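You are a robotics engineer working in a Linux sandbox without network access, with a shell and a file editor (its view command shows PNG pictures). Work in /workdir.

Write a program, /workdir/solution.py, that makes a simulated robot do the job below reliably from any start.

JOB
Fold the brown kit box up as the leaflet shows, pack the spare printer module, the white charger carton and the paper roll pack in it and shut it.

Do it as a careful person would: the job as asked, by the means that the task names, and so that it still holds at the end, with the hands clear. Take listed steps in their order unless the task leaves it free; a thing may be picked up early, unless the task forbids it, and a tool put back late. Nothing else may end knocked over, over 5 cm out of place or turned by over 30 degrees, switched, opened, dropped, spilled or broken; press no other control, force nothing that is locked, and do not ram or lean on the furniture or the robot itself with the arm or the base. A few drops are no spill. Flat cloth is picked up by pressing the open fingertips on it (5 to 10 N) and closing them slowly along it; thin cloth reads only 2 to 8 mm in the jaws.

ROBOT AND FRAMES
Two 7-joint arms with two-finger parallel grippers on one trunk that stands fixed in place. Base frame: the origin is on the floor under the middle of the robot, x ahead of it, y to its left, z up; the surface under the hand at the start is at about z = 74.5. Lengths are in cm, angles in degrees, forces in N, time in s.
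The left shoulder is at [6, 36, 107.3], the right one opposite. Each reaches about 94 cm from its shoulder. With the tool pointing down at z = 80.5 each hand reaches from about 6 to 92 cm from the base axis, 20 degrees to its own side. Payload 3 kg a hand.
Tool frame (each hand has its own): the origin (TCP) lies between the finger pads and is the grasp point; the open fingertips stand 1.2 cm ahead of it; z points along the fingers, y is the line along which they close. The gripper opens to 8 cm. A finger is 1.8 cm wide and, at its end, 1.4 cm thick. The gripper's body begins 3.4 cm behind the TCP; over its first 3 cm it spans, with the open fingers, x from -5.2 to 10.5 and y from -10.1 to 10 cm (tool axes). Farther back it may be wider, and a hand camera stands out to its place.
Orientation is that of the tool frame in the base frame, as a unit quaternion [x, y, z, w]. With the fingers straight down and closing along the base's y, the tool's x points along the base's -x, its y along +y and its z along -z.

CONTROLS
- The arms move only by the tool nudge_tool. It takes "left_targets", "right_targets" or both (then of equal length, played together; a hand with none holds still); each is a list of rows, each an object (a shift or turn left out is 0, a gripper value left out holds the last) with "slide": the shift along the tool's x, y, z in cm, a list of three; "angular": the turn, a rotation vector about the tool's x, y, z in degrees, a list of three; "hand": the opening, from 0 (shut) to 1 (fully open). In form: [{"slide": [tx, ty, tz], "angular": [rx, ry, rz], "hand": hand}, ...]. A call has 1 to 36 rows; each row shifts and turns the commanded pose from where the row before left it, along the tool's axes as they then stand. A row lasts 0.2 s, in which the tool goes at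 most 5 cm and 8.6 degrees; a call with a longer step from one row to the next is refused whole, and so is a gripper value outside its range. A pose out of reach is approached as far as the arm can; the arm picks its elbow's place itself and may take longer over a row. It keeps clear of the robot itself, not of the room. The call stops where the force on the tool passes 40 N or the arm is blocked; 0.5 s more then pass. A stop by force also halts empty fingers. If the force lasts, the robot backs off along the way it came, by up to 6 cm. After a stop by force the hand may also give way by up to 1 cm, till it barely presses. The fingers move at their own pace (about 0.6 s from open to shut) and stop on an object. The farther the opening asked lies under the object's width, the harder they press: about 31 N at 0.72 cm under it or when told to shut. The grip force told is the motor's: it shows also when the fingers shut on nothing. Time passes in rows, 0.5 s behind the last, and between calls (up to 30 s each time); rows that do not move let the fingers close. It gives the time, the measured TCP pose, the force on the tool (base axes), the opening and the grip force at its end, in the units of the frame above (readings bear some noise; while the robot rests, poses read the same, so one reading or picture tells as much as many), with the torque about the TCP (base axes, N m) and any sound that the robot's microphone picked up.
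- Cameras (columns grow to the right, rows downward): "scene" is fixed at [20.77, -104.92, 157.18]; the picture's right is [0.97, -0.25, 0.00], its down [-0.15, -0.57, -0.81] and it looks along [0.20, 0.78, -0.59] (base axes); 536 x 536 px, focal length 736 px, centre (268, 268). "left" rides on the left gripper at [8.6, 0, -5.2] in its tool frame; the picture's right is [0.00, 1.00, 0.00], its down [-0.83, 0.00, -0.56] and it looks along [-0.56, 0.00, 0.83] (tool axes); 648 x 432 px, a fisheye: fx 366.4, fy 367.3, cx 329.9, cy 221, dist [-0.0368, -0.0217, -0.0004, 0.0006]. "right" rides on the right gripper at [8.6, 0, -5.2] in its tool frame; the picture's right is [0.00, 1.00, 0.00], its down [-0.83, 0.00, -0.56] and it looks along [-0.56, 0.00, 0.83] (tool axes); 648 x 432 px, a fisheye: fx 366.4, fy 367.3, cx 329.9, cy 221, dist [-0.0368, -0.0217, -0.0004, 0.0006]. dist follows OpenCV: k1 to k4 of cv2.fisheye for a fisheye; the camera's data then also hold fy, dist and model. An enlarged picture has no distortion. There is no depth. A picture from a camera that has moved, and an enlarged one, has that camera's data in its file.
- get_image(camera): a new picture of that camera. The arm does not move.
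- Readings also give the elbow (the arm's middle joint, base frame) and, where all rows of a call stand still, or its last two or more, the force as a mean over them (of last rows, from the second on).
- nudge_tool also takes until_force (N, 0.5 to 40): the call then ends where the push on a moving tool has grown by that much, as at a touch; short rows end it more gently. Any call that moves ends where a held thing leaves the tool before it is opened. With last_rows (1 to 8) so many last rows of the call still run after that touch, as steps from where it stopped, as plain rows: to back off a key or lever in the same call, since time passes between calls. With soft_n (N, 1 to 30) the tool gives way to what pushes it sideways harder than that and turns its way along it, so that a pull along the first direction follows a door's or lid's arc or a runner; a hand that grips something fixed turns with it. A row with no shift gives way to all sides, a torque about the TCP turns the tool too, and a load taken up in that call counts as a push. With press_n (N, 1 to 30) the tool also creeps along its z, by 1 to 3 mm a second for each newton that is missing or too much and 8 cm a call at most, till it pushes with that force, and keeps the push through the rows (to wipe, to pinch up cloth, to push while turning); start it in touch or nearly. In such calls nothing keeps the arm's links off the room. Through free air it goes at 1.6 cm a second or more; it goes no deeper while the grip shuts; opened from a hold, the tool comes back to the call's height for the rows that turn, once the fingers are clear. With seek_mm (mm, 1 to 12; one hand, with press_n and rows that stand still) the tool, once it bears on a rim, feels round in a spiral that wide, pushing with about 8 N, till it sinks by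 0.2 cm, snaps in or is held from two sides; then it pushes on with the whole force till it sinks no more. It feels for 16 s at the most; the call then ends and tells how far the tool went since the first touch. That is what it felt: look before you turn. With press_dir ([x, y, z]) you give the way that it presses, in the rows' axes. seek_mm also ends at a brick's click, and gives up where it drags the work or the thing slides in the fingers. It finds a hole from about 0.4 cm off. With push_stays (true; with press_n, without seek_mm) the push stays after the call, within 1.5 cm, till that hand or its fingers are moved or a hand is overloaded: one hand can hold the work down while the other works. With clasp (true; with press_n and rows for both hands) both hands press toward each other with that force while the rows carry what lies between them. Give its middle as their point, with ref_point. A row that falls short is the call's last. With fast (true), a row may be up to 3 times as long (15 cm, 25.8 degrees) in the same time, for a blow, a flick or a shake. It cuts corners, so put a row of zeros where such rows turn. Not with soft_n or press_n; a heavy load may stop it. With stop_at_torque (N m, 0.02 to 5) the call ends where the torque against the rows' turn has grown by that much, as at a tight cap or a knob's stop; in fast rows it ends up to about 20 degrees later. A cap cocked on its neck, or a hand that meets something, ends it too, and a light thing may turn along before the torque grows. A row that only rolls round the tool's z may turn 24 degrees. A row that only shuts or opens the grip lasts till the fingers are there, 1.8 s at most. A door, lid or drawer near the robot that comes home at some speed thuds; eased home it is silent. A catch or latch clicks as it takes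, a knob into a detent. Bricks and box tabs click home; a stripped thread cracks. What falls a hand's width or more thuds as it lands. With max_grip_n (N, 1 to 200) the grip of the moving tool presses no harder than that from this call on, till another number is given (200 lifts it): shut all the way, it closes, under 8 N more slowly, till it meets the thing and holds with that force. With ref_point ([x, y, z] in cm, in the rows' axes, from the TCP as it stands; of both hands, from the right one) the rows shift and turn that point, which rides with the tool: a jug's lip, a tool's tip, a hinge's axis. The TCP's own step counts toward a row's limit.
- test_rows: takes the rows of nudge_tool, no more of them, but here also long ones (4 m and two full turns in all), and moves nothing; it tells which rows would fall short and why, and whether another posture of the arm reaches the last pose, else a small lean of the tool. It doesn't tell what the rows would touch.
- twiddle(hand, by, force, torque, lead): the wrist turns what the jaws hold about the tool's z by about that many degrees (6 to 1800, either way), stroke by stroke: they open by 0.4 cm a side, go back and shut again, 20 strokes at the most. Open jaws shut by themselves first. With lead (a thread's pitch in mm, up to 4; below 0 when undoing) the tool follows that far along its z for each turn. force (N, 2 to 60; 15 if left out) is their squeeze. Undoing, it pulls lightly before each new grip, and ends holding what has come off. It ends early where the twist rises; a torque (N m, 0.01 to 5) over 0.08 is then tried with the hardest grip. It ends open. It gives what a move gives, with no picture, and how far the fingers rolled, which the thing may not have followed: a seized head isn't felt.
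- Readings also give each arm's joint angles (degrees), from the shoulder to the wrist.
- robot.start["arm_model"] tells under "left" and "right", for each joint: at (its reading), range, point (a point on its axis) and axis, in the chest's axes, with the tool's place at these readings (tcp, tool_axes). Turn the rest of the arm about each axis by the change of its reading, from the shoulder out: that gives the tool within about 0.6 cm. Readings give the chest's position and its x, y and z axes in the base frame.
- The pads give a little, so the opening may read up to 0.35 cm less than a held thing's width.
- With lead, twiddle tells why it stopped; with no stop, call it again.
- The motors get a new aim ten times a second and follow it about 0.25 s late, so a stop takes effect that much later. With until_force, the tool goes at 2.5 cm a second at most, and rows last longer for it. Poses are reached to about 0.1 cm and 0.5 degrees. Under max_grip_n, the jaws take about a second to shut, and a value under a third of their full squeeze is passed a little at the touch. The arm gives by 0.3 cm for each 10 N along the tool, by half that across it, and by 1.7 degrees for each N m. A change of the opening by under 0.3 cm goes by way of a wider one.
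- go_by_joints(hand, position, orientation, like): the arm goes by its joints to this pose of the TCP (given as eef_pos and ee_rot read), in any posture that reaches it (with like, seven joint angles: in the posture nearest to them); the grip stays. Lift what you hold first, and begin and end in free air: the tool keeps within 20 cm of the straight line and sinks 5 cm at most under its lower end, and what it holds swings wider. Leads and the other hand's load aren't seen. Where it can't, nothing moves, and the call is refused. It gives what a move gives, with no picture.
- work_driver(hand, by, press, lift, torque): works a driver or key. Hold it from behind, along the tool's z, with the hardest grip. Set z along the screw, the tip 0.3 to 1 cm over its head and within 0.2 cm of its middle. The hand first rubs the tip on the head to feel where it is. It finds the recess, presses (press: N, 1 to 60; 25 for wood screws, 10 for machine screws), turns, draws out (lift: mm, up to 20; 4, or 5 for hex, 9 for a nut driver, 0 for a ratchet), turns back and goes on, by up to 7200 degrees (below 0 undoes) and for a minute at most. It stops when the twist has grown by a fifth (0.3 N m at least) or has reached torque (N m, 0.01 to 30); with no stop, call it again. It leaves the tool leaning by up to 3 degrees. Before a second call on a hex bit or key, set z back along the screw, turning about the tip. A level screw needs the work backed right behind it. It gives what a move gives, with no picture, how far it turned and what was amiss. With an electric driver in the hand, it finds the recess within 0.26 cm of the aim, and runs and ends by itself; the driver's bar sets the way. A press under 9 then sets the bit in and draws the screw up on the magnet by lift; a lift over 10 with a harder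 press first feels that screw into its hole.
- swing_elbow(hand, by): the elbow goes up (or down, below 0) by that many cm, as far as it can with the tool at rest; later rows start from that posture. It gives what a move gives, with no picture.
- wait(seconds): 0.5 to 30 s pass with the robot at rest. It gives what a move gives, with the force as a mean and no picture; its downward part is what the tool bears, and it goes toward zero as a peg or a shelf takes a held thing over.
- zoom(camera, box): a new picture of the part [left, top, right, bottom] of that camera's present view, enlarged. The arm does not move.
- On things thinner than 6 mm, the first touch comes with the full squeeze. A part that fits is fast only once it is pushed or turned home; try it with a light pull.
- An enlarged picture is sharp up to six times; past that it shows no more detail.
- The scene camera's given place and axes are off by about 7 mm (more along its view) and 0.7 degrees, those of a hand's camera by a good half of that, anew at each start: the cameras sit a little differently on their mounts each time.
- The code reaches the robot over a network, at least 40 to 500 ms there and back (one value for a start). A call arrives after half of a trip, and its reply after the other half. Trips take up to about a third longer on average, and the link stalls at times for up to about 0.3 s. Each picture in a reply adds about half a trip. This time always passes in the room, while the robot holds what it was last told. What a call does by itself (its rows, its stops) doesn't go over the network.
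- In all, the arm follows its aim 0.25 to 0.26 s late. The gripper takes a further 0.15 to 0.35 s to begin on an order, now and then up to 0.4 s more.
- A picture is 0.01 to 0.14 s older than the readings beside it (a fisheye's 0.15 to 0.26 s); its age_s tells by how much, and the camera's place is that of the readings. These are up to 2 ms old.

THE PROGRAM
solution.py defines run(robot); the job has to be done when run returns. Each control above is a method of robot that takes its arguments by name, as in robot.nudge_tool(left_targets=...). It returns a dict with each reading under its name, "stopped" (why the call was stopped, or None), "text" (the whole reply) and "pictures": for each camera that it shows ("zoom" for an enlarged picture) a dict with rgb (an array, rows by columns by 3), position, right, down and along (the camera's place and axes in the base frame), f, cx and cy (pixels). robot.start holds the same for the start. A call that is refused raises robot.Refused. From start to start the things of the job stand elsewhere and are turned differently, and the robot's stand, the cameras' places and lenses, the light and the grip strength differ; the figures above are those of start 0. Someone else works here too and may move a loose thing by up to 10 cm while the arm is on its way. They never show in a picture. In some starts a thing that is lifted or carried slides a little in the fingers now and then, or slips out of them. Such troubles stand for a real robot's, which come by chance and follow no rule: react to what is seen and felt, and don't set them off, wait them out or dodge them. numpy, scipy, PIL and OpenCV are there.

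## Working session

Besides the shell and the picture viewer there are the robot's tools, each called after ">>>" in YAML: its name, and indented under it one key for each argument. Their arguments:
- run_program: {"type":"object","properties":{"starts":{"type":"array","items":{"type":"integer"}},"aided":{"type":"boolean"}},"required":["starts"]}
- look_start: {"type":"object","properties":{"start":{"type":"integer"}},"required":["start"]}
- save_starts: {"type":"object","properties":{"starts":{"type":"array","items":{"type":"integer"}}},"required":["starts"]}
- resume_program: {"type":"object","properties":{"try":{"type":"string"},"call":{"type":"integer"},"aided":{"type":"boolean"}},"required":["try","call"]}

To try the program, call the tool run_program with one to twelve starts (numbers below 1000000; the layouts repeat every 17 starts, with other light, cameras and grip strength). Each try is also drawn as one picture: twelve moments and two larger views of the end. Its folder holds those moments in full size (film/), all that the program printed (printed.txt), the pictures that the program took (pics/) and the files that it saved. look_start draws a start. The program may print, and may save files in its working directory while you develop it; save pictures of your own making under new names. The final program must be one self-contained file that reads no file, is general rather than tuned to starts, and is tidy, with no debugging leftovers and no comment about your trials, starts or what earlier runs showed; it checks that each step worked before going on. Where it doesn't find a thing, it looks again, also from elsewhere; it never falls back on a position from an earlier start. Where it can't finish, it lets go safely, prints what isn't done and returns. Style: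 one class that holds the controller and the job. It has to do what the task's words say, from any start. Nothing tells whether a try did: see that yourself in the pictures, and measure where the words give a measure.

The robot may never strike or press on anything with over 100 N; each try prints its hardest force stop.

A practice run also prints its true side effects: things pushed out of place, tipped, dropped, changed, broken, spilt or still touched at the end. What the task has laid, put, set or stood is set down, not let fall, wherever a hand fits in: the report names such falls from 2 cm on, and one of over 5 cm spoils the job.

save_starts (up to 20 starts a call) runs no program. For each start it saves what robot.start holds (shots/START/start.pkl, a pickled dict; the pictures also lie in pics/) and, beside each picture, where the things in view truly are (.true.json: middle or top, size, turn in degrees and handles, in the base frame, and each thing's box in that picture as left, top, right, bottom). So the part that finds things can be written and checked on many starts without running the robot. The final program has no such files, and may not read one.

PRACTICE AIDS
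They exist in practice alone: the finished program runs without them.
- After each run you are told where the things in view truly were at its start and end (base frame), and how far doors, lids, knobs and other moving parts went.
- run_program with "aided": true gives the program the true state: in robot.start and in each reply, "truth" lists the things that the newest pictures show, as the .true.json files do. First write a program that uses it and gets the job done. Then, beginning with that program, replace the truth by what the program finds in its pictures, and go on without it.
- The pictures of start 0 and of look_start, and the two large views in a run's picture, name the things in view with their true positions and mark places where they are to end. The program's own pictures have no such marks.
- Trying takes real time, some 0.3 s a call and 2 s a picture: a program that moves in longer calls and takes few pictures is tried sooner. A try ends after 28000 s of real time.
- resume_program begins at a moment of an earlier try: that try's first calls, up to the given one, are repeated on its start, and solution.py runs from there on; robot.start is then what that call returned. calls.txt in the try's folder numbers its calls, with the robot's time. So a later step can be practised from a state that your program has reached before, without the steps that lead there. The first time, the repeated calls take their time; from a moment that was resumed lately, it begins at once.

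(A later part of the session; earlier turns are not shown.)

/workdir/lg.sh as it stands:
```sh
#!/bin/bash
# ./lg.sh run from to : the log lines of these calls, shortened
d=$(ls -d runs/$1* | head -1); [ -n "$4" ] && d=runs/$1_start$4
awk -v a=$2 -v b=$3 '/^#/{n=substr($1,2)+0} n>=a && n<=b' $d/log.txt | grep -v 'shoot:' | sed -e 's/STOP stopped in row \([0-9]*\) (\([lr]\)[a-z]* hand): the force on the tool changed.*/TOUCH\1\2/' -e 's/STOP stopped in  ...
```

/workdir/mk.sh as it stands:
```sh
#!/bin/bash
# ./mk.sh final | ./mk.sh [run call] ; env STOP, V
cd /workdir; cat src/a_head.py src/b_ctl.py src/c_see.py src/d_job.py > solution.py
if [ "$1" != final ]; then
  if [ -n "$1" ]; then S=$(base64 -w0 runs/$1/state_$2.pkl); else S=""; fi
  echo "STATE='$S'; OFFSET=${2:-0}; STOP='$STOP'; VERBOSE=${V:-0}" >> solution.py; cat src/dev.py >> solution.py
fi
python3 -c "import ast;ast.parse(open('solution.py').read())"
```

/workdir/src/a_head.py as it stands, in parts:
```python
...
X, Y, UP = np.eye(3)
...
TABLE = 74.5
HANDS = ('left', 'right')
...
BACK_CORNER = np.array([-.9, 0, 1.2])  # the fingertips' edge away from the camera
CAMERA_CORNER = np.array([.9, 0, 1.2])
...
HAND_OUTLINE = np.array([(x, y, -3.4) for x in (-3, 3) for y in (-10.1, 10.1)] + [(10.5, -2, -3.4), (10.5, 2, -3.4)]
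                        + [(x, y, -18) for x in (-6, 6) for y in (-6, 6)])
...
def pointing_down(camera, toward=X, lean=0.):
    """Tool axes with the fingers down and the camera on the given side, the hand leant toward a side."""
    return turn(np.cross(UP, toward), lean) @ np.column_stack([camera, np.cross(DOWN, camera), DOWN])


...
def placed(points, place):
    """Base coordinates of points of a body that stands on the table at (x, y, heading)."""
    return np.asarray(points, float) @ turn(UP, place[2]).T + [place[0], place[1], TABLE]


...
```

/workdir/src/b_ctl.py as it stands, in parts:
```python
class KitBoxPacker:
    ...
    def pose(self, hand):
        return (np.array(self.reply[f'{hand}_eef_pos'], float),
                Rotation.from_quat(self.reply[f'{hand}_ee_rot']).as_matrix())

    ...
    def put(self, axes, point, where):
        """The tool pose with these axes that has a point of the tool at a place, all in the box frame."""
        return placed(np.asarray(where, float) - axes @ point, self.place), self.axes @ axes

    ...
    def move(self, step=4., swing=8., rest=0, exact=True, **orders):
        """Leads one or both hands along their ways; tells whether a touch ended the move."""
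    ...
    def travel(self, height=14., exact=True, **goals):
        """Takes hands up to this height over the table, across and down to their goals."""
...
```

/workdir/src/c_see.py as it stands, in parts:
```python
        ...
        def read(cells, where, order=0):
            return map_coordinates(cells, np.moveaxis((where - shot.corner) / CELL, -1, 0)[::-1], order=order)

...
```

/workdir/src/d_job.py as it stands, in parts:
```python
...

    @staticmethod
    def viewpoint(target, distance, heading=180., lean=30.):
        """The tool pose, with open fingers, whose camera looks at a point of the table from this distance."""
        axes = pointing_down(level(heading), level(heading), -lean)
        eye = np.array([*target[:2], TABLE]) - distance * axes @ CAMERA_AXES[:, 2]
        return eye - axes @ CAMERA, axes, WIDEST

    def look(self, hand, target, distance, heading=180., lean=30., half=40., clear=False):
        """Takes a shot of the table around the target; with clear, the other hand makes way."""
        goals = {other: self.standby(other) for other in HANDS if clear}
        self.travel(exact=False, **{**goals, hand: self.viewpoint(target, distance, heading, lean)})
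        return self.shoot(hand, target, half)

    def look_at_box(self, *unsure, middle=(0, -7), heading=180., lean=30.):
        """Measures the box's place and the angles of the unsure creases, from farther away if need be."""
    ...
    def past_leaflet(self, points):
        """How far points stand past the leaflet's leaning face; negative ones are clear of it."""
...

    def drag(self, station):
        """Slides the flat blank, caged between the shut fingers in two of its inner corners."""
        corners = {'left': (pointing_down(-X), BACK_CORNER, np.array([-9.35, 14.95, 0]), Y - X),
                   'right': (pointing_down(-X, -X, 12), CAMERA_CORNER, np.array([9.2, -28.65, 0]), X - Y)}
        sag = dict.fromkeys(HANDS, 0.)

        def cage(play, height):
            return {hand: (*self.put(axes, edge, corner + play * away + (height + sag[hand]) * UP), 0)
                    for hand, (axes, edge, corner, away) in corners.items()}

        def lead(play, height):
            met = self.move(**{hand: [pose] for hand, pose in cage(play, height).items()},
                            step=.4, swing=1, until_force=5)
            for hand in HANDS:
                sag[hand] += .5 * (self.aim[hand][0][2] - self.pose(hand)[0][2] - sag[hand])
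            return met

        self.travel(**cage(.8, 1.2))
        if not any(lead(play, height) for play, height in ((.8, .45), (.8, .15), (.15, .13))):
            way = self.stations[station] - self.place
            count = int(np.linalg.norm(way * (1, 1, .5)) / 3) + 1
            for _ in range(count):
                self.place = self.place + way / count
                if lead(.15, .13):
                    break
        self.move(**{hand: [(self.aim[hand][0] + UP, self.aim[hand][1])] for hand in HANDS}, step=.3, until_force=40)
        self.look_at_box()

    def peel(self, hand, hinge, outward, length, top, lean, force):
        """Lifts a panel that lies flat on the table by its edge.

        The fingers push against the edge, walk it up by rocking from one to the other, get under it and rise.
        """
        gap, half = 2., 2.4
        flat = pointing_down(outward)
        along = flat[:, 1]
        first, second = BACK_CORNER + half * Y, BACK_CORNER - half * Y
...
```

```bash
cd /workdir && W=200 ./lg.sh 061 42 100; cut -c1-200 runs/061_start12/joints.txt | sed -e 's/  */ /g' -e 's/\[ /[/g' | awk 'NR<=42'
```

```text
#42 82 drag:802<slide:778 l[-11.08 15.8 2.3] F[-0. 0.8 0.] o0.0 r[10.49 -29.4 2.35] F[-0.3 -0.7 0.4] o0.01 box[-0. -0. 0.1] -0 
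#43 84 lead:796<<genexpr>:803 l[-10.99 15.76 1.67] F[0.3 1.1 -0.7] o0.0 r[10.79 -29.44 1.97] F[-0.1 1.1 -0.4] o0.01 box[-0. -0. 0.1] -0 
#44 84 lead:796<<genexpr>:803 l[-10.95 15.74 1.34] F[0.5 0. 0.] o0.0 r[10.8 -29.45 1.59] F[-0.1 0.5 0.] o0.01 box[-0. -0. 0.1] -0 
#45 86 lead:796<<genexpr>:803 l[-10.37 15.04 1.29] F[-0.8 -0.7 -0.4] o0.0 r[10.14 -28.84 1.55] F[-0.4 -0.8 -0.2] o0.01 box[-0. -0. 0.1] -0 
#46 87 lead:796<drag:808 l[-10.73 14.44 1.42] F[-0.6 -0.5 0.4] o0.0 r[10.52 -29. 1.69] F[0.9 0.2 0.7] o0.01 box[0.3 -1.3 0.2] 2 TOUCH7r
#47 89 drag:810<slide:778 l[-10.76 14.42 2.46] F[0.4 -0.4 0.2] o0.0 r[10.54 -29.02 2.62] F[0.2 -0.6 0.2] o0.01 box[0.3 -1.3 0.1] 2 
#48 93 look:596<look_at_box:603 l[14.38 45.38 26.19] F[0.9 0.5 0.5] o0.0 r[2.26 -7.53 29.43] F[0.4 0.2 -0.] o7.98 box[0.3 -1.3 0.1] 2 
 locate True [44.65 -19.09 19.17] share 1.00 
#50 97 drag:802<slide:778 l[-11.06 15.9 2.52] F[0.3 0.6 -0.4] o0.0 r[10.49 -29.11 2.62] F[0.3 1.1 1.1] o0.04 box[-0. 0. 0.1] -0 
#51 98 lead:796<<genexpr>:803 l[-11.04 15.66 1.6] F[-0.3 -0.9 -0.4] o0.0 r[10.68 -29.62 1.69] F[-0.6 0.1 -0.6] o0.04 box[-0. 0. 0.1] -0 
#52 99 lead:796<<genexpr>:803 l[-11. 15.66 1.38] F[0.4 -0.1 -0.2] o0.0 r[10.73 -29.61 1.48] F[-0.4 -1.2 -0.4] o0.04 box[-0. 0. 0.1] -0 
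#53 100 lead:796<<genexpr>:803 l[-10.38 14.87 1.27] F[0.8 -0.5 0.6] o0.0 r[10.09 -29.06 1.38] F[-0. 0.2 -0.4] o0.04 box[-0. 0. 0.1] -0 
#54 102 lead:796<drag:808 l[-10.81 13.72 1.28] F[0. -1.1 -0.1] o0.0 r[11.02 -29.33 1.51] F[0.8 -0.9 0.2] o0.04 box[0. -1. 0.2] 2 TOUCH5r
#55 103 drag:810<slide:778 l[-10.8 13.74 2.35] F[0.3 -1.1 -0.7] o0.0 r[11.04 -29.28 2.52] F[0.5 -0.5 -0.4] o0.04 box[0. -1. 0.2] 2 
#56 107 look:596<look_at_box:603 l[12.74 45.77 25.83] F[-0. 0.4 0.] o0.0 r[2.35 -7.35 29.02] F[0.1 0.1 -0.1] o8.01 box[0. -1. 0.2] 2 
 locate True [44.55 -18.48 17.] share 1.00 
#58 112 drag:802<slide:778 l[-11.04 15.7 2.44] F[0. 0. 0.6] o0.0 r[10.61 -29.49 2.46] F[0.1 -0.1 0.3] o0.01 box[-0.1 -0. 0.2] -0 
#59 113 lead:796<<genexpr>:803 l[-10.97 15.71 1.75] F[0.9 0.1 0.] o0.0 r[10.68 -29.46 1.78] F[1. 0.8 0.2] o0.01 box[-0.1 -0. 0.2] -0 
#60 114 lead:796<<genexpr>:803 l[-11.04 15.7 1.36] F[-0. 0.2 0.4] o0.0 r[10.59 -29.55 1.59] F[-0.5 0.1 -0.6] o0.01 box[-0.1 -0. 0.2] -0 
#61 115 lead:796<<genexpr>:803 l[-10.36 15.18 1.3] F[0.1 -0. -0.4] o0.0 r[9.9 -28.83 1.53] F[-0.1 -0.3 0.1] o0.01 box[-0.1 -0. 0.2] -0 
#62 116 lead:796<drag:808 l[-11.26 12.8 1.26] F[0.4 -0.2 -0.6] o0.0 r[11.99 -29.75 1.47] F[0.5 0.3 0.1] o0.01 box[0.1 -1.8 0.2] 4 TOUCH3r
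#63 117 drag:810<slide:778 l[-11.21 12.68 2.32] F[-0. -0.5 -0.4] o0.0 r[12.02 -29.66 2.49] F[-1.1 -0.1 0.2] o0.01 box[0.1 -1.8 0.2] 4 
#64 121 look:596<look_at_box:603 l[10.58 45.26 26.03] F[0.3 0.3 0.1] o0.0 r[2.2 -7.54 29.15] F[-0.2 -0.1 0.] o8.01 box[0.1 -1.8 0.2] 4 
 locate True [44.51 -18.42 16.5] share 1.00 
#66 126 drag:802<slide:778 l[-10.92 15.71 2.06] F[-0.2 -0.1 0.1] o0.0 r[10.33 -29.27 2.44] F[-0.6 0.5 -0.4] o0.02 box[-0. -0.1 0.2] 0 
#67 126 lead:796<<genexpr>:803 l[-11. 15.65 1.8] F[-0.2 -0.2 -0.2] o0.0 r[10.69 -29.43 1.77] F[-0.3 -0.1 0.8] o0.02 box[-0. -0.1 0.2] 0 
#68 127 lead:796<<genexpr>:803 l[-10.98 15.65 1.48] F[0.1 1.1 -0.1] o0.0 r[10.78 -29.51 1.54] F[-0.4 0.1 -0.3] o0.02 box[-0. -0.1 0.2] 0 
#69 128 lead:796<<genexpr>:803 l[-10.36 15.08 1.43] F[0. -0.5 -0.7] o0.0 r[10.12 -28.85 1.46] F[-0.5 -0.2 -0.2] o0.02 box[-0. -0.1 0.2] 0 
#70 130 lead:796<drag:808 l[-10.34 15.03 1.44] F[0.6 -0.3 -0.3] o0.0 r[10.18 -28.82 1.56] F[-0.6 -0.6 0.4] o0.02 box[0. -0.4 0.2] 1 
#71 132 lead:796<drag:808 l[-10.78 13.84 1.32] F[0.2 -0.5 0.1] o0.0 r[11.23 -29.27 1.49] F[0.4 0.1 0.] o0.02 box[0.2 -1. 0.2] 2 TOUCH6r
#72 134 drag:810<slide:778 l[-10.82 13.86 2.37] F[-0.4 -0.9 0.6] o0.0 r[11.34 -29.19 2.47] F[0.8 -0. -1.4] o0.02 box[0.2 -1. 0.2] 2 
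#73 138 look:596<look_at_box:603 l[6.96 44.4 26.07] F[0.2 0.5 -0.1] o0.0 r[2.69 -7. 29.03] F[-0.1 0.3 0.6] o7.98 box[0.2 -1. 0.2] 2 
 locate True [43.83 -15.86 10.06] share 0.95 
#75 141 let_go:317<recover:1211 l[8.26 45.13 26.] F[0.1 0.1 0.2] o0.0 r[-5.67 -31.59 25.97] F[0.3 -0.6 0.1] o7.98 box[-0.1 -0.1 0.2] -0 
#76 143 look:596<look_at_box:603 l[8.15 45.21 26.06] F[-0. -0.1 0.] o0.0 r[2.04 -7.45 28.85] F[0.2 0.7 0.] o7.98 box[-0.1 -0.1 0.2] -0 
 locate True [43.83 -15.92 10.04] share 0.98 ns=-0
#78 148 drag:802<slide:778 l[-11.27 15.81 2.59] F[-0.2 -0.4 -0.2] o0.0 r[10.67 -29.36 2.55] F[-0.5 0.4 -0.4] o0.0 box[-0. -0.1 0.2] -0 
#79 149 lead:796<<genexpr>:803 l[-11. 15.79 1.59] F[-0. -0.1 -0.1] o0.0 r[10.64 -29.46 1.83] F[1.1 0.4 0.] o0.0 box[-0. -0.1 0.2] -0 
#80 150 lead:796<<genexpr>:803 l[-10.98 15.8 1.3] F[-0.5 0.4 -0.4] o0.0 r[10.62 -29.45 1.46] F[1. 0.4 0.2] o0.0 box[-0. -0.1 0.2] -0 
#81 151 lead:796<<genexpr>:803 l[-10.35 15.11 1.29] F[-0.1 -0.2 1.2] o0.0 r[10.02 -28.85 1.62] F[-0.5 -0.6 0.2] o0.0 box[-0. -0.1 0.2] -0 
#82 152 lead:796<drag:808 l[-10.85 13.61 1.31] F[0.4 -0.1 -0.6] o0.0 r[11.61 -29.35 1.56] F[0.7 -0.9 -0.1] o0.0 box[0.2 -1.4 0.2] 3 TOUCH4r
#83 154 drag:810<slide:778 l[-10.8 13.57 2.26] F[-0. -0.4 0.7] o0.0 r[11.62 -29.4 2.54] F[-1.2 0. 0.6] o0.0 box[0.2 -1.4 0.2] 3 
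#84 158 look:596<look_at_box:603 l[5.95 43.87 25.91] F[-0. 0.6 -0.2] o0.0 r[2.58 -7.35 29.18] F[-0. -0.1 -0.3] o7.99 box[0.2 -1.4 0.2] 3 
 locate True [43.75 -15.64 8.98] share 0.99 ns=-0
#86 162 drag:802<slide:778 l[-11.09 15.75 2.05] F[0.4 -0.8 -0.4] o0.0 r[10.57 -29.21 2.52] F[-0.3 -0.2 -0.5] o0.0 box[-0.1 -0.1 0.2] 0 
#87 163 lead:796<<genexpr>:803 l[-10.98 15.7 1.77] F[0.6 0.1 0.] o0.0 r[10.64 -29.39 1.85] F[1. -0.7 -0.1] o0.0 box[-0.1 -0.1 0.2] 0 
#88 164 lead:796<<genexpr>:803 l[-10.99 15.69 1.47] F[-0.1 -0.3 -0.4] o0.0 r[10.65 -29.42 1.49] F[0.1 -0.1 0.6] o0.0 box[-0.1 -0.1 0.2] 0 
#89 165 lead:796<<genexpr>:803 l[-10.3 15.02 1.45] F[0.3 0.8 -1.1] o0.0 r[10.03 -28.67 1.52] F[-0.3 0.8 -0.2] o0.0 box[-0.1 -0.1 0.2] 0 
#90 167 lead:796<drag:808 l[-10.32 15.17 1.36] F[-0.8 -0.4 0.4] o0.0 r[10.09 -28.75 1.57] F[1.1 -0.8 1.8] o0.0 box[0.1 -0.4 0.2] 1 
#91 168 lead:796<drag:808 l[-10.23 15.08 1.37] F[0. 0. 0.3] o0.0 r[9.97 -28.78 1.67] F[1.8 -1.1 2.6] o0.0 box[0.1 -0.5 0.2] 0 
#92 170 lead:796<drag:808 l[-10.64 13.33 1.3] F[0.5 0. -0.9] o0.0 r[11.86 -29.33 1.65] F[-1. 2.2 3.3] o0.0 box[0.6 -1.7 0.2] 4 TOUCH3r
#93 171 drag:810<slide:778 l[-10.68 13.35 2.33] F[-0.5 0.1 0.9] o0.0 r[11.94 -29.38 2.57] F[0.4 -0.1 -0.4] o0.0 box[0.6 -1.7 0.2] 4 
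#94 175 look:596<look_at_box:603 l[0.86 41.29 26.21] F[0.3 0.4 -0.3] o0.0 r[2.43 -6.68 29.17] F[0.1 0.3 0.] o7.97 box[0.6 -1.7 0.2] 4 
 locate True [43.03 -12.93 2.06] share 0.93 ns=-1
#96 180 drag:802<slide:778 l[-11.03 15.62 2.47] F[0.2 0.7 1.] o0.0 r[10.74 -29.55 2.7] F[0.2 -0.5 0.6] o0.03 box[-0. -0.2 0.2] -0 
#97 181 lead:796<<genexpr>:803 l[-11.03 15.83 1.57] F[-0.3 -0.8 0.2] o0.0 r[10.49 -29.39 1.8] F[0.3 0.2 0.3] o0.03 box[-0. -0.2 0.2] -0 
#98 182 lead:796<<genexpr>:803 l[-11.03 15.89 1.32] F[0.6 1. -0.4] o0.0 r[10.55 -29.47 1.42] F[0.7 -0.5 0.3] o0.03 box[-0. -0.2 0.2] -0 
#99 183 lead:796<<genexpr>:803 l[-10.39 15.26 1.3] F[-1.3 0. -0.3] o0.0 r[9.83 -28.81 1.52] F[-0.4 -0.7 0.2] o0.03 box[-0. -0.2 0.2] -0 
#100 184 lead:796<drag:808 l[-10.71 13.91 1.28] F[-0. 0.3 0.4] o0.0 r[11.57 -29.47 1.45] F[-0.3 0.2 -0.9] o0.03 box[0.2 -1.3 0.2] 2 TOUCH4r
#1 survey:610 l [42 20 116] q[15 -21 5 125 7 90 19] e[2 36 140] r [42 -26 116] q[7 -24 5 127 5 91 11] e[1 -36 140]
#4 look:596 l [42 20 116] q[15 -21 5 125 7 90 19] e[2 36 140] r [47 -27 104] q[17 -13 4 139 -24 66 -56] e[6 -35 140]
#6 look:596 l [42 20 116] q[15 -21 5 125 7 90 19] e[2 36 140] r [48 -26 104] q[26 -27 -13 158 -33 29 -130] e[0 -41 139]
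#8 survey:615 l [42 2 116] q[22 -6 17 109 11 88 37] e[9 32 140] r [44 -48 101] q[-10 -21 -8 151 -4 50 -15] e[2 -37 140]
#10 look:596 l [43 -12 98] q[34 29 26 93 -19 80 -15] e[22 21 132] r [44 -48 101] q[-9 -21 -8 151 -4 50 -15] e[2 -37 140]
#12 look:596 l [43 14 113] q[14 -14 12 123 9 84 24] e[6 34 140] r [44 -48 101] q[-10 -21 -8 151 -4 50 -14] e[2 -37 140]
#14 look:596 l [33 6 94] q[22 -4 20 143 19 60 30] e[10 31 139] r [44 -48 100] q[-9 -21 -8 151 -4 49 -15] e[2 -37 140]
#16 pick:705 l [33 6 80] q[25 13 18 154 -17 14 53] e[18 27 136] r [44 -48 100] q[-9 -21 -8 151 -4 49 -15] e[2 -37 140]
#17 pick:705 l [33 6 80] q[27 14 17 154 -19 13 55] e[19 27 136] r [44 -48 100] q[-9 -21 -8 151 -4 49 -15] e[2 -37 140]
#18 pick:706 l [33 6 77] q[32 20 11 152 -25 9 60] e[21 25 134] r [44 -48 100] q[-9 -21 -8 151 -4 49 -15] e[2 -37 140]
#19 grip:255 l [33 6 77] q[32 20 11 152 -25 9 60] e[21 25 134] r [44 -48 100] q[-9 -21 -8 151 -4 49 -15] e[2 -37 140]
#20 pick:711 l [33 6 81] q[25 11 20 155 -16 15 53] e[17 28 137] r [44 -48 100] q[-9 -21 -8 151 -4 49 -15] e[2 -37 140]
#21 set_down:718 l [33 17 81] q[15 4 18 167 -9 9 42] e[15 31 138] r [44 -48 100] q[-9 -21 -8 151 -4 49 -15] e[2 -37 140]
#22 set_down:721 l [33 17 81] q[15 5 17 167 -11 8 43] e[16 31 138] r [44 -48 100] q[-9 -21 -8 151 -4 49 -15] e[2 -37 140]
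#23 set_down:722 l [33 17 77] q[27 14 2 164 -25 1 53] e[20 28 136] r [44 -48 100] q[-9 -21 -8 151 -4 49 -15] e[2 -37 140]
#24 grip:255 l [33 17 77] q[27 14 2 164 -25 1 53] e[20 29 136] r [44 -48 100] q[-9 -21 -8 151 -4 49 -15] e[2 -37 140]
#25 set_down:724 l [33 17 84] q[14 -4 23 168 6 16 31] e[10 31 139] r [44 -48 100] q[-9 -21 -8 151 -4 49 -15] e[2 -37 140]
#26 look:596 l [43 14 113] q[13 -14 13 124 10 84 24] e[5 34 140] r [44 -48 101] q[-10 -21 -8 151 -4 50 -14] e[2 -36 140]
#28 look:596 l [47 7 94] q[16 12 16 122 9 66 27] e[19 29 137] r [44 -48 100] q[-9 -21 -8 151 -4 50 -15] e[2 -37 140]
#30 pick:705 l [47 7 80] q[26 22 8 137 -8 22 83] e[23 26 134] r [44 -48 100] q[-9 -21 -8 151 -4 50 -15] e[2 -37 140]
#31 pick:705 l [47 7 79] q[27 23 8 136 -9 21 84] e[23 26 133] r [44 -48 100] q[-9 -21 -8 151 -4 50 -15] e[2 -37 140]
#32 pick:706 l [47 7 77] q[28 27 6 136 -10 18 84] e[25 25 132] r [44 -48 100] q[-9 -21 -8 151 -4 50 -15] e[2 -37 140]
#33 grip:255 l [47 7 77] q[28 27 6 135 -10 18 84] e[25 25 132] r [44 -48 100] q[-9 -21 -8 151 -4 50 -15] e[2 -37 140]
#34 pick:711 l [47 7 81] q[26 21 8 137 -8 23 83] e[22 26 134] r [44 -48 100] q[-9 -21 -8 151 -4 50 -15] e[2 -37 140]
#35 set_down:718 l [60 19 81] q[2 29 15 123 -14 30 27] e[28 34 131] r [44 -48 100] q[-9 -21 -8 151 -4 50 -15] e[2 -37 140]
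#36 set_down:721 l [60 19 81] q[2 29 15 123 -15 29 28] e[28 33 131] r [44 -48 100] q[-9 -21 -8 151 -4 50 -15] e[2 -36 140]
#37 set_down:722 l [60 19 77] q[4 34 13 122 -16 26 29] e[30 33 129] r [44 -48 100] q[-9 -21 -8 151 -4 50 -15] e[2 -36 140]
#38 grip:255 l [60 19 77] q[4 34 13 121 -16 26 29] e[30 33 129] r [44 -48 100] q[-9 -21 -8 151 -4 50 -15] e[2 -36 140]
#39 set_down:724 l [60 19 84] q[1 25 16 124 -12 33 26] e[27 33 133] r [44 -48 100] q[-9 -21 -8 151 -4 50 -15] e[2 -36 140]
#40 look:596 l [43 14 113] q[3 -15 23 123 12 84 22] e[5 33 140] r [44 -48 101] q[-10 -21 -8 151 -4 50 -14] e[2 -36 140]
#42 drag:802 l [28 -9 77] q[36 30 23 133 -33 22 109] e[22 20 131] r [65 -43 77] q[-8 36 3 122 20 12 -47] e[31 -39 128]
#43 lead:796 l [28 -9 76] q[39 31 20 133 -31 20 107] e[22 19 131] r [65 -43 76] q[-8 36 2 121 20 12 -46] e[31 -39 128]
#44 lead:796 l [28 -9 76] q[41 31 18 133 -29 20 106] e[22 19 131] r [65 -43 76] q[-8 37 2 121 20 12 -47] e[32 -39 127]
#45 lead:796 l [29 -9 76] q[40 32 18 132 -29 20 105] e[22 19 130] r [64 -43 76] q[-8 36 2 123 20 11 -47] e[31 -39 128]
#46 lead:796 l [30 -7 76] q[38 30 19 135 -30 19 101] e[22 20 131] r [63 -43 76] q[-7 34 2 127 22 9 -44] e[30 -39 129]
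#47 drag:810 l [30 -7 77] q[37 29 20 135 -29 20 100] e[22 20 131] r [63 -43 77] q[-7 33 2 127 22 10 -44] e[30 -39 129]
#48 look:596 l [45 30 101] q[6 -23 3 152 1 50 8] e[1 36 139] r [48 -25 104] q[13 2 -1 119 6 89 11] e[15 -34 139]
#50 drag:802 l [29 -8 77] q[37 29 21 135 -31 20 104] e[22 20 131] r [64 -43 77] q[-8 34 2 124 22 12 -46] e[31 -39 129]
#51 lead:796 l [29 -8 76] q[37 30 20 134 -31 20 104] e[22 20 131] r [64 -44 76] q[-8 36 2 122 22 11 -46] e[31 -39 128]
#52 lead:796 l [29 -8 76] q[38 31 20 134 -32 19 104] e[22 19 131] r [64 -44 76] q[-8 36 2 122 22 11 -46] e[32 -39 128]
#53 lead:796 l [30 -8 76] q[37 32 20 132 -31 20 103] e[23 19 130] r [64 -43 76] q[-8 36 2 124 22 10 -47] e[31 -39 128]
#54 lead:796 l [30 -7 76] q[36 31 20 134 -32 19 101] e[23 20 130] r [62 -43 76] q[-8 35 2 127 23 8 -45] e[31 -39 129]
```

```bash
cd /workdir && cut -c1-200 runs/061_start12/joints.txt | sed -e 's/  */ /g' -e 's/\[ /[/g' | tail -24; W=200 ./lg.sh 061 140 161
```

```text
#136 look:596 l [44 30 100] q[-15 -25 24 153 13 50 -1] e[0 31 139] r [43 -17 104] q[62 -4 -40 125 9 86 20] e[13 -34 139]
#138 fold_side:869 l [25 2 87] q[-5 -6 68 158 15 25 45] e[6 28 139] r [48 -16 87] q[54 14 -30 134 19 49 -166] e[18 -27 136]
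#139 pin:297 l [25 2 87] q[-5 -6 68 158 15 25 45] e[6 28 139] r [46 -15 78] q[54 27 -25 135 32 38 -174] e[21 -21 132]
#140 pin:297 l [25 2 87] q[-5 -6 68 158 15 25 45] e[6 28 139] r [46 -15 77] q[53 28 -25 134 33 38 -174] e[21 -21 132]
#141 touch_down:301 l [25 2 87] q[-5 -6 68 158 15 25 45] e[6 28 139] r [46 -15 76] q[52 29 -24 133 34 37 -175] e[22 -21 131]
#142 touch_down:303 l [25 2 87] q[-5 -6 68 158 15 25 45] e[6 28 139] r [46 -15 76] q[52 29 -23 133 34 37 -175] e[22 -21 131]
#143 peel:832 l [26 -3 77] q[19 29 35 142 -51 21 92] e[25 24 132] r [46 -15 76] q[52 29 -23 133 34 37 -175] e[22 -21 131]
#144 peel:832 l [26 -3 77] q[20 30 34 142 -52 21 92] e[25 24 131] r [46 -15 76] q[52 29 -23 133 34 37 -175] e[22 -21 131]
#145 peel:833 l [26 -3 76] q[20 31 33 141 -53 20 93] e[25 24 131] r [46 -15 76] q[52 29 -23 133 34 37 -175] e[22 -21 131]
#146 peel:835 l [26 -3 76] q[20 31 33 141 -53 20 93] e[25 24 131] r [46 -15 76] q[52 29 -23 133 34 37 -175] e[22 -21 131]
#147 peel:836 l [27 -3 76] q[20 31 33 141 -53 20 93] e[25 24 131] r [46 -15 76] q[52 29 -23 133 34 37 -175] e[22 -21 131]
#148 peel:838 l [26 -3 76] q[20 30 33 141 -53 20 93] e[25 24 131] r [46 -15 76] q[52 29 -23 133 34 37 -175] e[22 -21 131]
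#149 peel:835 l [26 -3 76] q[21 31 33 141 -53 20 93] e[25 24 131] r [46 -15 76] q[52 29 -23 133 34 37 -175] e[22 -21 131]
#150 peel:836 l [27 -3 76] q[20 31 33 141 -53 20 93] e[25 24 131] r [46 -15 76] q[52 29 -23 133 34 37 -175] e[22 -21 131]
#151 peel:841 l [27 -3 76] q[21 31 32 141 -53 20 93] e[25 24 131] r [46 -15 76] q[52 29 -23 133 34 37 -175] e[22 -21 131]
#152 peel:847 l [27 -4 76] q[23 31 34 138 -46 30 95] e[24 24 131] r [46 -15 76] q[52 29 -23 133 34 37 -175] e[22 -21 131]
#153 peel:854 l [27 -3 78] q[83 24 -24 144 -64 8 120] e[11 17 133] r [46 -15 76] q[52 29 -23 133 34 37 -175] e[22 -21 131]
#154 fold_side:876 l [35 -4 78] q[105 38 -48 141 -37 -4 100] e[6 11 129] r [46 -15 76] q[52 29 -23 133 34 37 -175] e[22 -21 131]
#155 fold_side:876 l [35 -4 78] q[105 38 -48 141 -37 -4 100] e[6 11 129] r [46 -15 76] q[52 29 -23 133 34 37 -175] e[22 -21 131]
#156 fold_side:878 l [30 -4 80] q[84 20 -26 146 -30 8 85] e[11 19 134] r [46 -15 76] q[52 29 -23 133 34 37 -175] e[22 -21 131]
#157 fold_side:879 l [29 2 88] q[88 -3 -33 158 -42 20 88] e[11 31 139] r [46 -15 76] q[52 29 -23 133 34 37 -175] e[22 -21 131]
#158 unpin:307 l [29 2 88] q[88 -3 -33 157 -41 20 88] e[11 31 139] r [46 -15 76] q[52 29 -23 134 33 37 -175] e[22 -21 131]
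#159 look:596 l [44 30 100] q[65 -40 -55 152 -38 60 38] e[5 54 134] r [44 -17 104] q[53 -3 -31 124 10 86 19] e[13 -34 139]
#161 let_go:317 l [44 30 101] q[65 -40 -55 151 -37 61 38] e[5 54 134] r [44 -48 101] q[29 -30 -47 150 -26 54 3] e[-1 -47 138]
#140 256 pin:297<fold_side:871 r[4.5 -4.2 2.74] F[1.1 0.9 0.2] o4.8 box[-0.1 -0.3 0.2] -0 
#141 258 touch_down:301<pin:298 r[4.47 -4.15 1.72] F[-0.7 -0.2 0.3] o4.8 box[-0.1 -0.3 0.1] -0 TOUCH5r
#142 259 touch_down:303<pin:298 r[4.47 -4.16 1.68] F[-7.4 -0.3 19.8] o4.8 box[-0.1 -0.3 0.1] -0 
#143 262 peel:832<fold_side:873 l[-16.33 5.51 2.42] F[-0.6 0.4 0.] o2.01 box[-0.1 -0.3 0.1] -0 
#144 263 peel:832<fold_side:873 l[-16.28 5.59 2.01] F[-0.4 0.3 0.1] o2.01 box[-0.1 -0.3 0.1] -0 
#145 264 peel:833<fold_side:873 l[-16.11 5.49 1.53] F[0.4 -0.3 0.2] o2.01 box[-0.1 -0.3 0.1] -0 
#146 265 peel:835<fold_side:873 l[-16.11 5.62 1.41] F[0.6 0. -0.4] o2.01 box[-0.1 -0.3 0.1] -0 
#147 267 peel:836<fold_side:873 l[-15.76 5.63 1.45] F[-0.3 -0.7 -0.1] o2.01 box[-0.1 -0.3 0.1] -0 TOUCH5l
#148 268 peel:838<fold_side:873 l[-16.17 5.63 1.48] F[0.6 -0.4 0.4] o2.01 box[-0. -0.3 0.1] -0 
#149 269 peel:835<fold_side:873 l[-16.21 5.63 1.39] F[-0.2 0.2 0.6] o2.01 box[-0. -0.3 0.1] -0 
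#150 271 peel:836<fold_side:873 l[-15.78 5.58 1.36] F[-0.2 -0.3 0.5] o2.01 box[-0. -0.3 0.1] -0 TOUCH6l
#151 272 peel:841<fold_side:873 l[-15.73 5.6 1.32] F[-5.2 -0.4 1.] o2.03 box[-0. -0.3 0.1] -0 
#152 274 peel:847<fold_side:873 l[-15.64 5.41 1.53] F[-4.2 0.2 0.3] o1.99 box[-0. -0.3 0.1] -0 rs=4
#153 276 peel:854<fold_side:873 l[-15.17 5.64 3.07] F[-3.8 0.8 -1.3] o1.99 box[0.1 -0.3 0.1] -0 rs=28
#154 284 fold_side:876<attempt:1200 l[-7.27 5.46 3.19] F[-4.7 2.7 23.7] o1.95 box[0.2 -0.2 0.1] -0 rbe=-34 rfe=-28 rs=148
#155 289 fold_side:876<attempt:1200 l[-7.27 5.45 3.18] F[-4. 2.1 22.7] o1.95 box[0.2 -0.2 0.1] -0 rbe=-35 rfe=-28 rs=148
#156 291 fold_side:878<attempt:1200 l[-12.29 5.55 5.67] F[0.2 1. 0.5] o2.0 box[0.2 -0.2 0.1] -0 rbe=-17 rfe=-10 rs=88
#157 292 fold_side:879<attempt:1200 l[-14.29 10.99 13.49] F[0.4 -0.2 0.] o2.0 box[0.2 -0.2 0.1] -0 rbe=-17 rfe=-10 rs=88
#158 294 unpin:307<fold_side:880 r[4.52 -4.24 1.7] F[-0.4 0.8 -0.3] o4.8 box[0.1 -0.3 0.1] -0 rbe=-17 rfe=-10 rs=88
#159 300 look:596<look_at_box:603 l[-1.37 40.17 25.88] F[-0.5 -0.1 0.2] o2.0 r[2.19 -6.83 29.23] F[-0.2 -0.2 0.2] o8.01 box[0.1 -0.3 0.1] -0 rbe=-17 rfe=-10 rs=88
 locate True [42.22 -10.29 -5.12] share 0.99 ns=88 nbe=-16 nfe=-10
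 #160 the near side [0.12 0.21 -0.12] 88 | rbe=-17 rfe=-10 rs=88
== fold the far side at 160
#161 303 let_go:317<work:1223 l[-1.81 40.36 26.15] F[0.1 0.1 0.2] o2.0 r[5.2 -37.51 26.05] F[0.3 -0.7 -0.4] o8.01 box[-0.1 -0.2 0.1] 0 rbe=-17 rfe=-10 rs=88
```

```bash
cd /workdir
python3 - <<'EOF'
s=open('src/d_job.py').read()
old=s[s.index("    def drag(self, station):"):s.index("    def peel(self")]
new='''    def drag(self, station):
        """Slides the flat blank, caged between the shut fingers in two of its inner corners."""
        nook = np.array([9.2, -28.65, 0])
        tight = self.past_leaflet(placed(nook + (HAND_OUTLINE - CAMERA_CORNER) @ pointing_down(-X).T, self.place)).max()
        corners = {'left': (pointing_down(-X), BACK_CORNER, np.array([-9.35, 14.95, 0]), Y - X),
                   'right': (pointing_down(-X, -X, 12 * (tight > -1.5)), CAMERA_CORNER, nook, X - Y)}
        sag = dict.fromkeys(HANDS, 0.)

        def cage(play, height):
            return {hand: (*self.put(axes, edge, corner + play * away + (height + sag[hand]) * UP), 0)
                    for hand, (axes, edge, corner, away) in corners.items()}

        def lead(play, height, way=np.zeros(3), rows=1):
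            poses = []
            for _ in range(rows):
                self.place = self.place + way / rows
                poses.append(cage(play, height))
            met = self.move(**{hand: [pose[hand] for pose in poses] for hand in HANDS},
                            step=.3 if rows == 1 else 2, until_force=12)
            for hand in HANDS:
                sag[hand] += .5 * (self.aim[hand][0][2] - self.pose(hand)[0][2] - sag[hand])
            return met

        self.travel(**cage(.8, 1.2))
        if not any(lead(play, height) for play, height in ((.8, .5), (.8, .2), (.2, .17))):
            way = self.stations[station] - self.place
            count = int(np.linalg.norm(way * (1, 1, .5)) / 4) + 1
            any(lead(.2, .17, way / count, 10) for _ in range(count))
        self.move(**{hand: [(self.aim[hand][0] + UP, self.aim[hand][1])] for hand in HANDS}, step=.3, until_force=40)
        self.look_at_box()

'''
s=s.replace(old,new)
s=s.replace("""        self.travel(exact=False, **{**goals, hand: self.viewpoint(target, distance, heading, lean)})
""","""        self.travel(exact=False, **{**goals, hand: self.viewpoint(target, distance, heading, lean)})
        self.untwist()
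""")
open('src/d_job.py','w').write(s)
s=open('src/b_ctl.py').read()
s=s.replace('''    @staticmethod
    def standby(hand):''','''    def untwist(self):
        """Brings back the elbow of each arm that has wound itself up and whose hand is in free air."""
        for hand in HANDS:
            (position, axes), joints = self.aim[hand], self.reply[f'{hand}_joint angles']
            if position[2] > TABLE + 24 and joints[0] * joints[2] < -800:
                share = (joints[0] + joints[2]) / 2
                self.reply = self.robot.go_by_joints(
                    hand=hand, position=position.tolist(), orientation=Rotation.from_matrix(axes).as_quat().tolist(),
                    like=[share, -15, share, joints[3], 0, *joints[5:]])
                self.aim[hand] = self.pose(hand)

    @staticmethod
    def standby(hand):''')
open('src/b_ctl.py','w').write(s)
EOF
V=1 ./mk.sh 057_start12 41
```

```text
(no output)
```

>>> resume_program:
  try: "057_start12"
  call: 41
  aided: true

```text
start 12: the program ran to its end; ended at 776 s after 305 calls; force stops 3, the hardest at 44 N; side effects: none; picture: runs/062_start12/film.png
truly, at the start (base frame, cm): brown kit box middle [44.4, -19.6, 74.6], turned -159.0 degrees; spare printer module middle [49.7, 20.7, 76.1], turned -163.0 degrees; brown kit box inside top [44.5, -19.8, 74.8], turned -159.0 degrees; white charger carton middle [46.7, 6.9, 75.9], turned 42.0 degrees; paper roll pack middle [33.2, 6.4, 76.0], turned -97.0 degrees; brown kit box left back ear middle [59.6, -24.9, 74.6], turned to 0.0 degrees (shut 90.0, open 0.0); brown kit box back wall middle [48.3, -29.4, 74.6], turned to -0.0 degrees (shut 90.0, open 0.0); brown kit box left lid wing middle [62.4, -34.9, 74.6],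 turned to 0.0 degrees (shut 90.0, open 0.0); brown kit box left side middle [55.8, -15.2, 74.6], turned to 0.0 degrees (shut 90.0, open 0.0); brown kit box lid middle [51.9, -38.7, 74.6], turned to 0.0 degrees (shut 90.0, open 0.0); leaflet middle [76.0, -12.1, 87.8], turned -71.0 degrees; brown kit box lid flap middle [55.3, -47.5, 74.6], turned to 0.0 degrees (shut 90.0, open 0.0); brown kit box right back ear middle [36.9, -33.8, 74.6], turned to 0.0 degrees (shut 90.0, open 0.0); brown kit box left front ear middle [52.0, -5.4, 74.6], turned to -0.0 degrees (shut 90.0, open 0.0); brown kit box right lid wing middle [41.6, -43.0, 74.6], turned to 0.0 degrees (shut 90.0, open 0.0); brown kit box inner wall middle [38.5, -4.6, 74.6], turned to -0.0 degrees (shut 90.0, open 0.0)
truly, at the end (base frame, cm): brown kit box middle [42.3, -15.5, 74.6], turned 170.0 degrees; spare printer module middle [49.7, 20.7, 76.1], turned -163.0 degrees; brown kit box inside top [42.3, -15.7, 74.8], turned 170.0 degrees; white charger carton middle [59.9, 18.8, 75.9], turned 0.0 degrees; paper roll pack middle [33.2, 17.1, 76.0], turned -89.0 degrees; brown kit box lid flap middle [37.3, -45.0, 74.6], turned to 0.0 degrees (shut 90.0, open 0.0); brown kit box left lid wing middle [49.9, -37.8, 74.7], turned to 0.2 degrees (shut 90.0, open 0.0); brown kit box lid middle [38.9, -35.7, 74.6], turned to -0.0 degrees (shut 90.0, open 0.0); brown kit box left back ear middle [51.2, -27.4, 77.2], turned to -22.2 degrees (shut 90.0, open 0.0); brown kit box right lid wing middle [27.9, -34.1, 74.7], turned to 0.2 degrees (shut 90.0, open 0.0); brown kit box back wall middle [40.6, -25.9, 74.6], turned to 0.0 degrees (shut 90.0, open 0.0); long card divider middle [44.8, -75.5, 77.0], turned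 0.0 degrees; brown kit box right back ear middle [34.4, -21.7, 77.2], turned to 92.9 degrees (shut 90.0, open 0.0); short card divider middle [44.8, -80.0, 77.0], turned 0.0 degrees; brown kit box left side middle [51.8, -17.1, 77.2], turned to 89.9 degrees (shut 90.0, open 0.0); divider holder middle [44.8, -80.0, 75.4], turned -90.0 degrees
truly, parts that move: brown kit box left back ear turns from 90 (shut) to 0 (open) degrees: 0 at the start, -47.6 to 0.3 on the way, -22.2 at the end; brown kit box back wall turns from 90 (shut) to 0 (open) degrees: -0 at the start, -0 to 0.2 on the way, 0 at the end; brown kit box left lid wing turns from 90 (shut) to 0 (open) degrees: 0 at the start, 0 to 0.2 on the way, 0.2 at the end; brown kit box left side turns from 90 (shut) to 0 (open) degrees: 0 at the start, 0 to 151.9 on the way, 89.9 at the end; brown kit box lid turns from 90 (shut) to 0 (open) degrees: 0 at the start, -0.1 to 0.1 on the way, -0 at the end; brown kit box lid flap turns from 90 (shut) to 0 (open) degrees: 0 at the start, 0 to 0.1 on the way, 0 at the end; brown kit box right back ear turns from 90 (shut) to 0 (open) degrees: 0 at the start, -56.3 to 157.1 on the way, 92.9 at the end; brown kit box left front ear turns from 90 (shut) to 0 (open) degrees: -0 at the start, -48.8 to 149.9 on the way, 89.6 at the end
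#82 the near side  [ 0.07  0.15 -0.13] 92
#112 the far side  [ 0.11  0.17 -0.4 ] 90
fold the front ears: a pose was out of reach
fold the front ears: stopped in row 4 (left hand): the force on the tool passed its limit at 44 N (the readings are from after the stop); the commanded pose is now the measured one
#182 the front ears  [0.04 0.18 0.42] 90 89
fold and lock the front wall: did not take
fold and lock the front wall: did not take
fold and lock the front wall: stopped in row 3 (right hand): the force on the tool passed its limit at 40 N (the readings are from after the stop); the commanded pose is now the measured one
#289 and lock the front wall  [0.03 0.18 0.32] 91
fold the near back ear: a pose was out of reach
fold the near back ear: a pose was out of reach
fold the near back ear: a pose was out of reach
fold the near back ear: a pose was out of reach
#345 the near back ear FAILED [0.11 0.19 0.31] 63
Not done: fold the near back ear; fold the far back ear; fold the back wall; fold the far wing; fold the flap; fold the near wing; pack the printer module; pack the charger carton; pack the paper roll pack; shut the lid.
```

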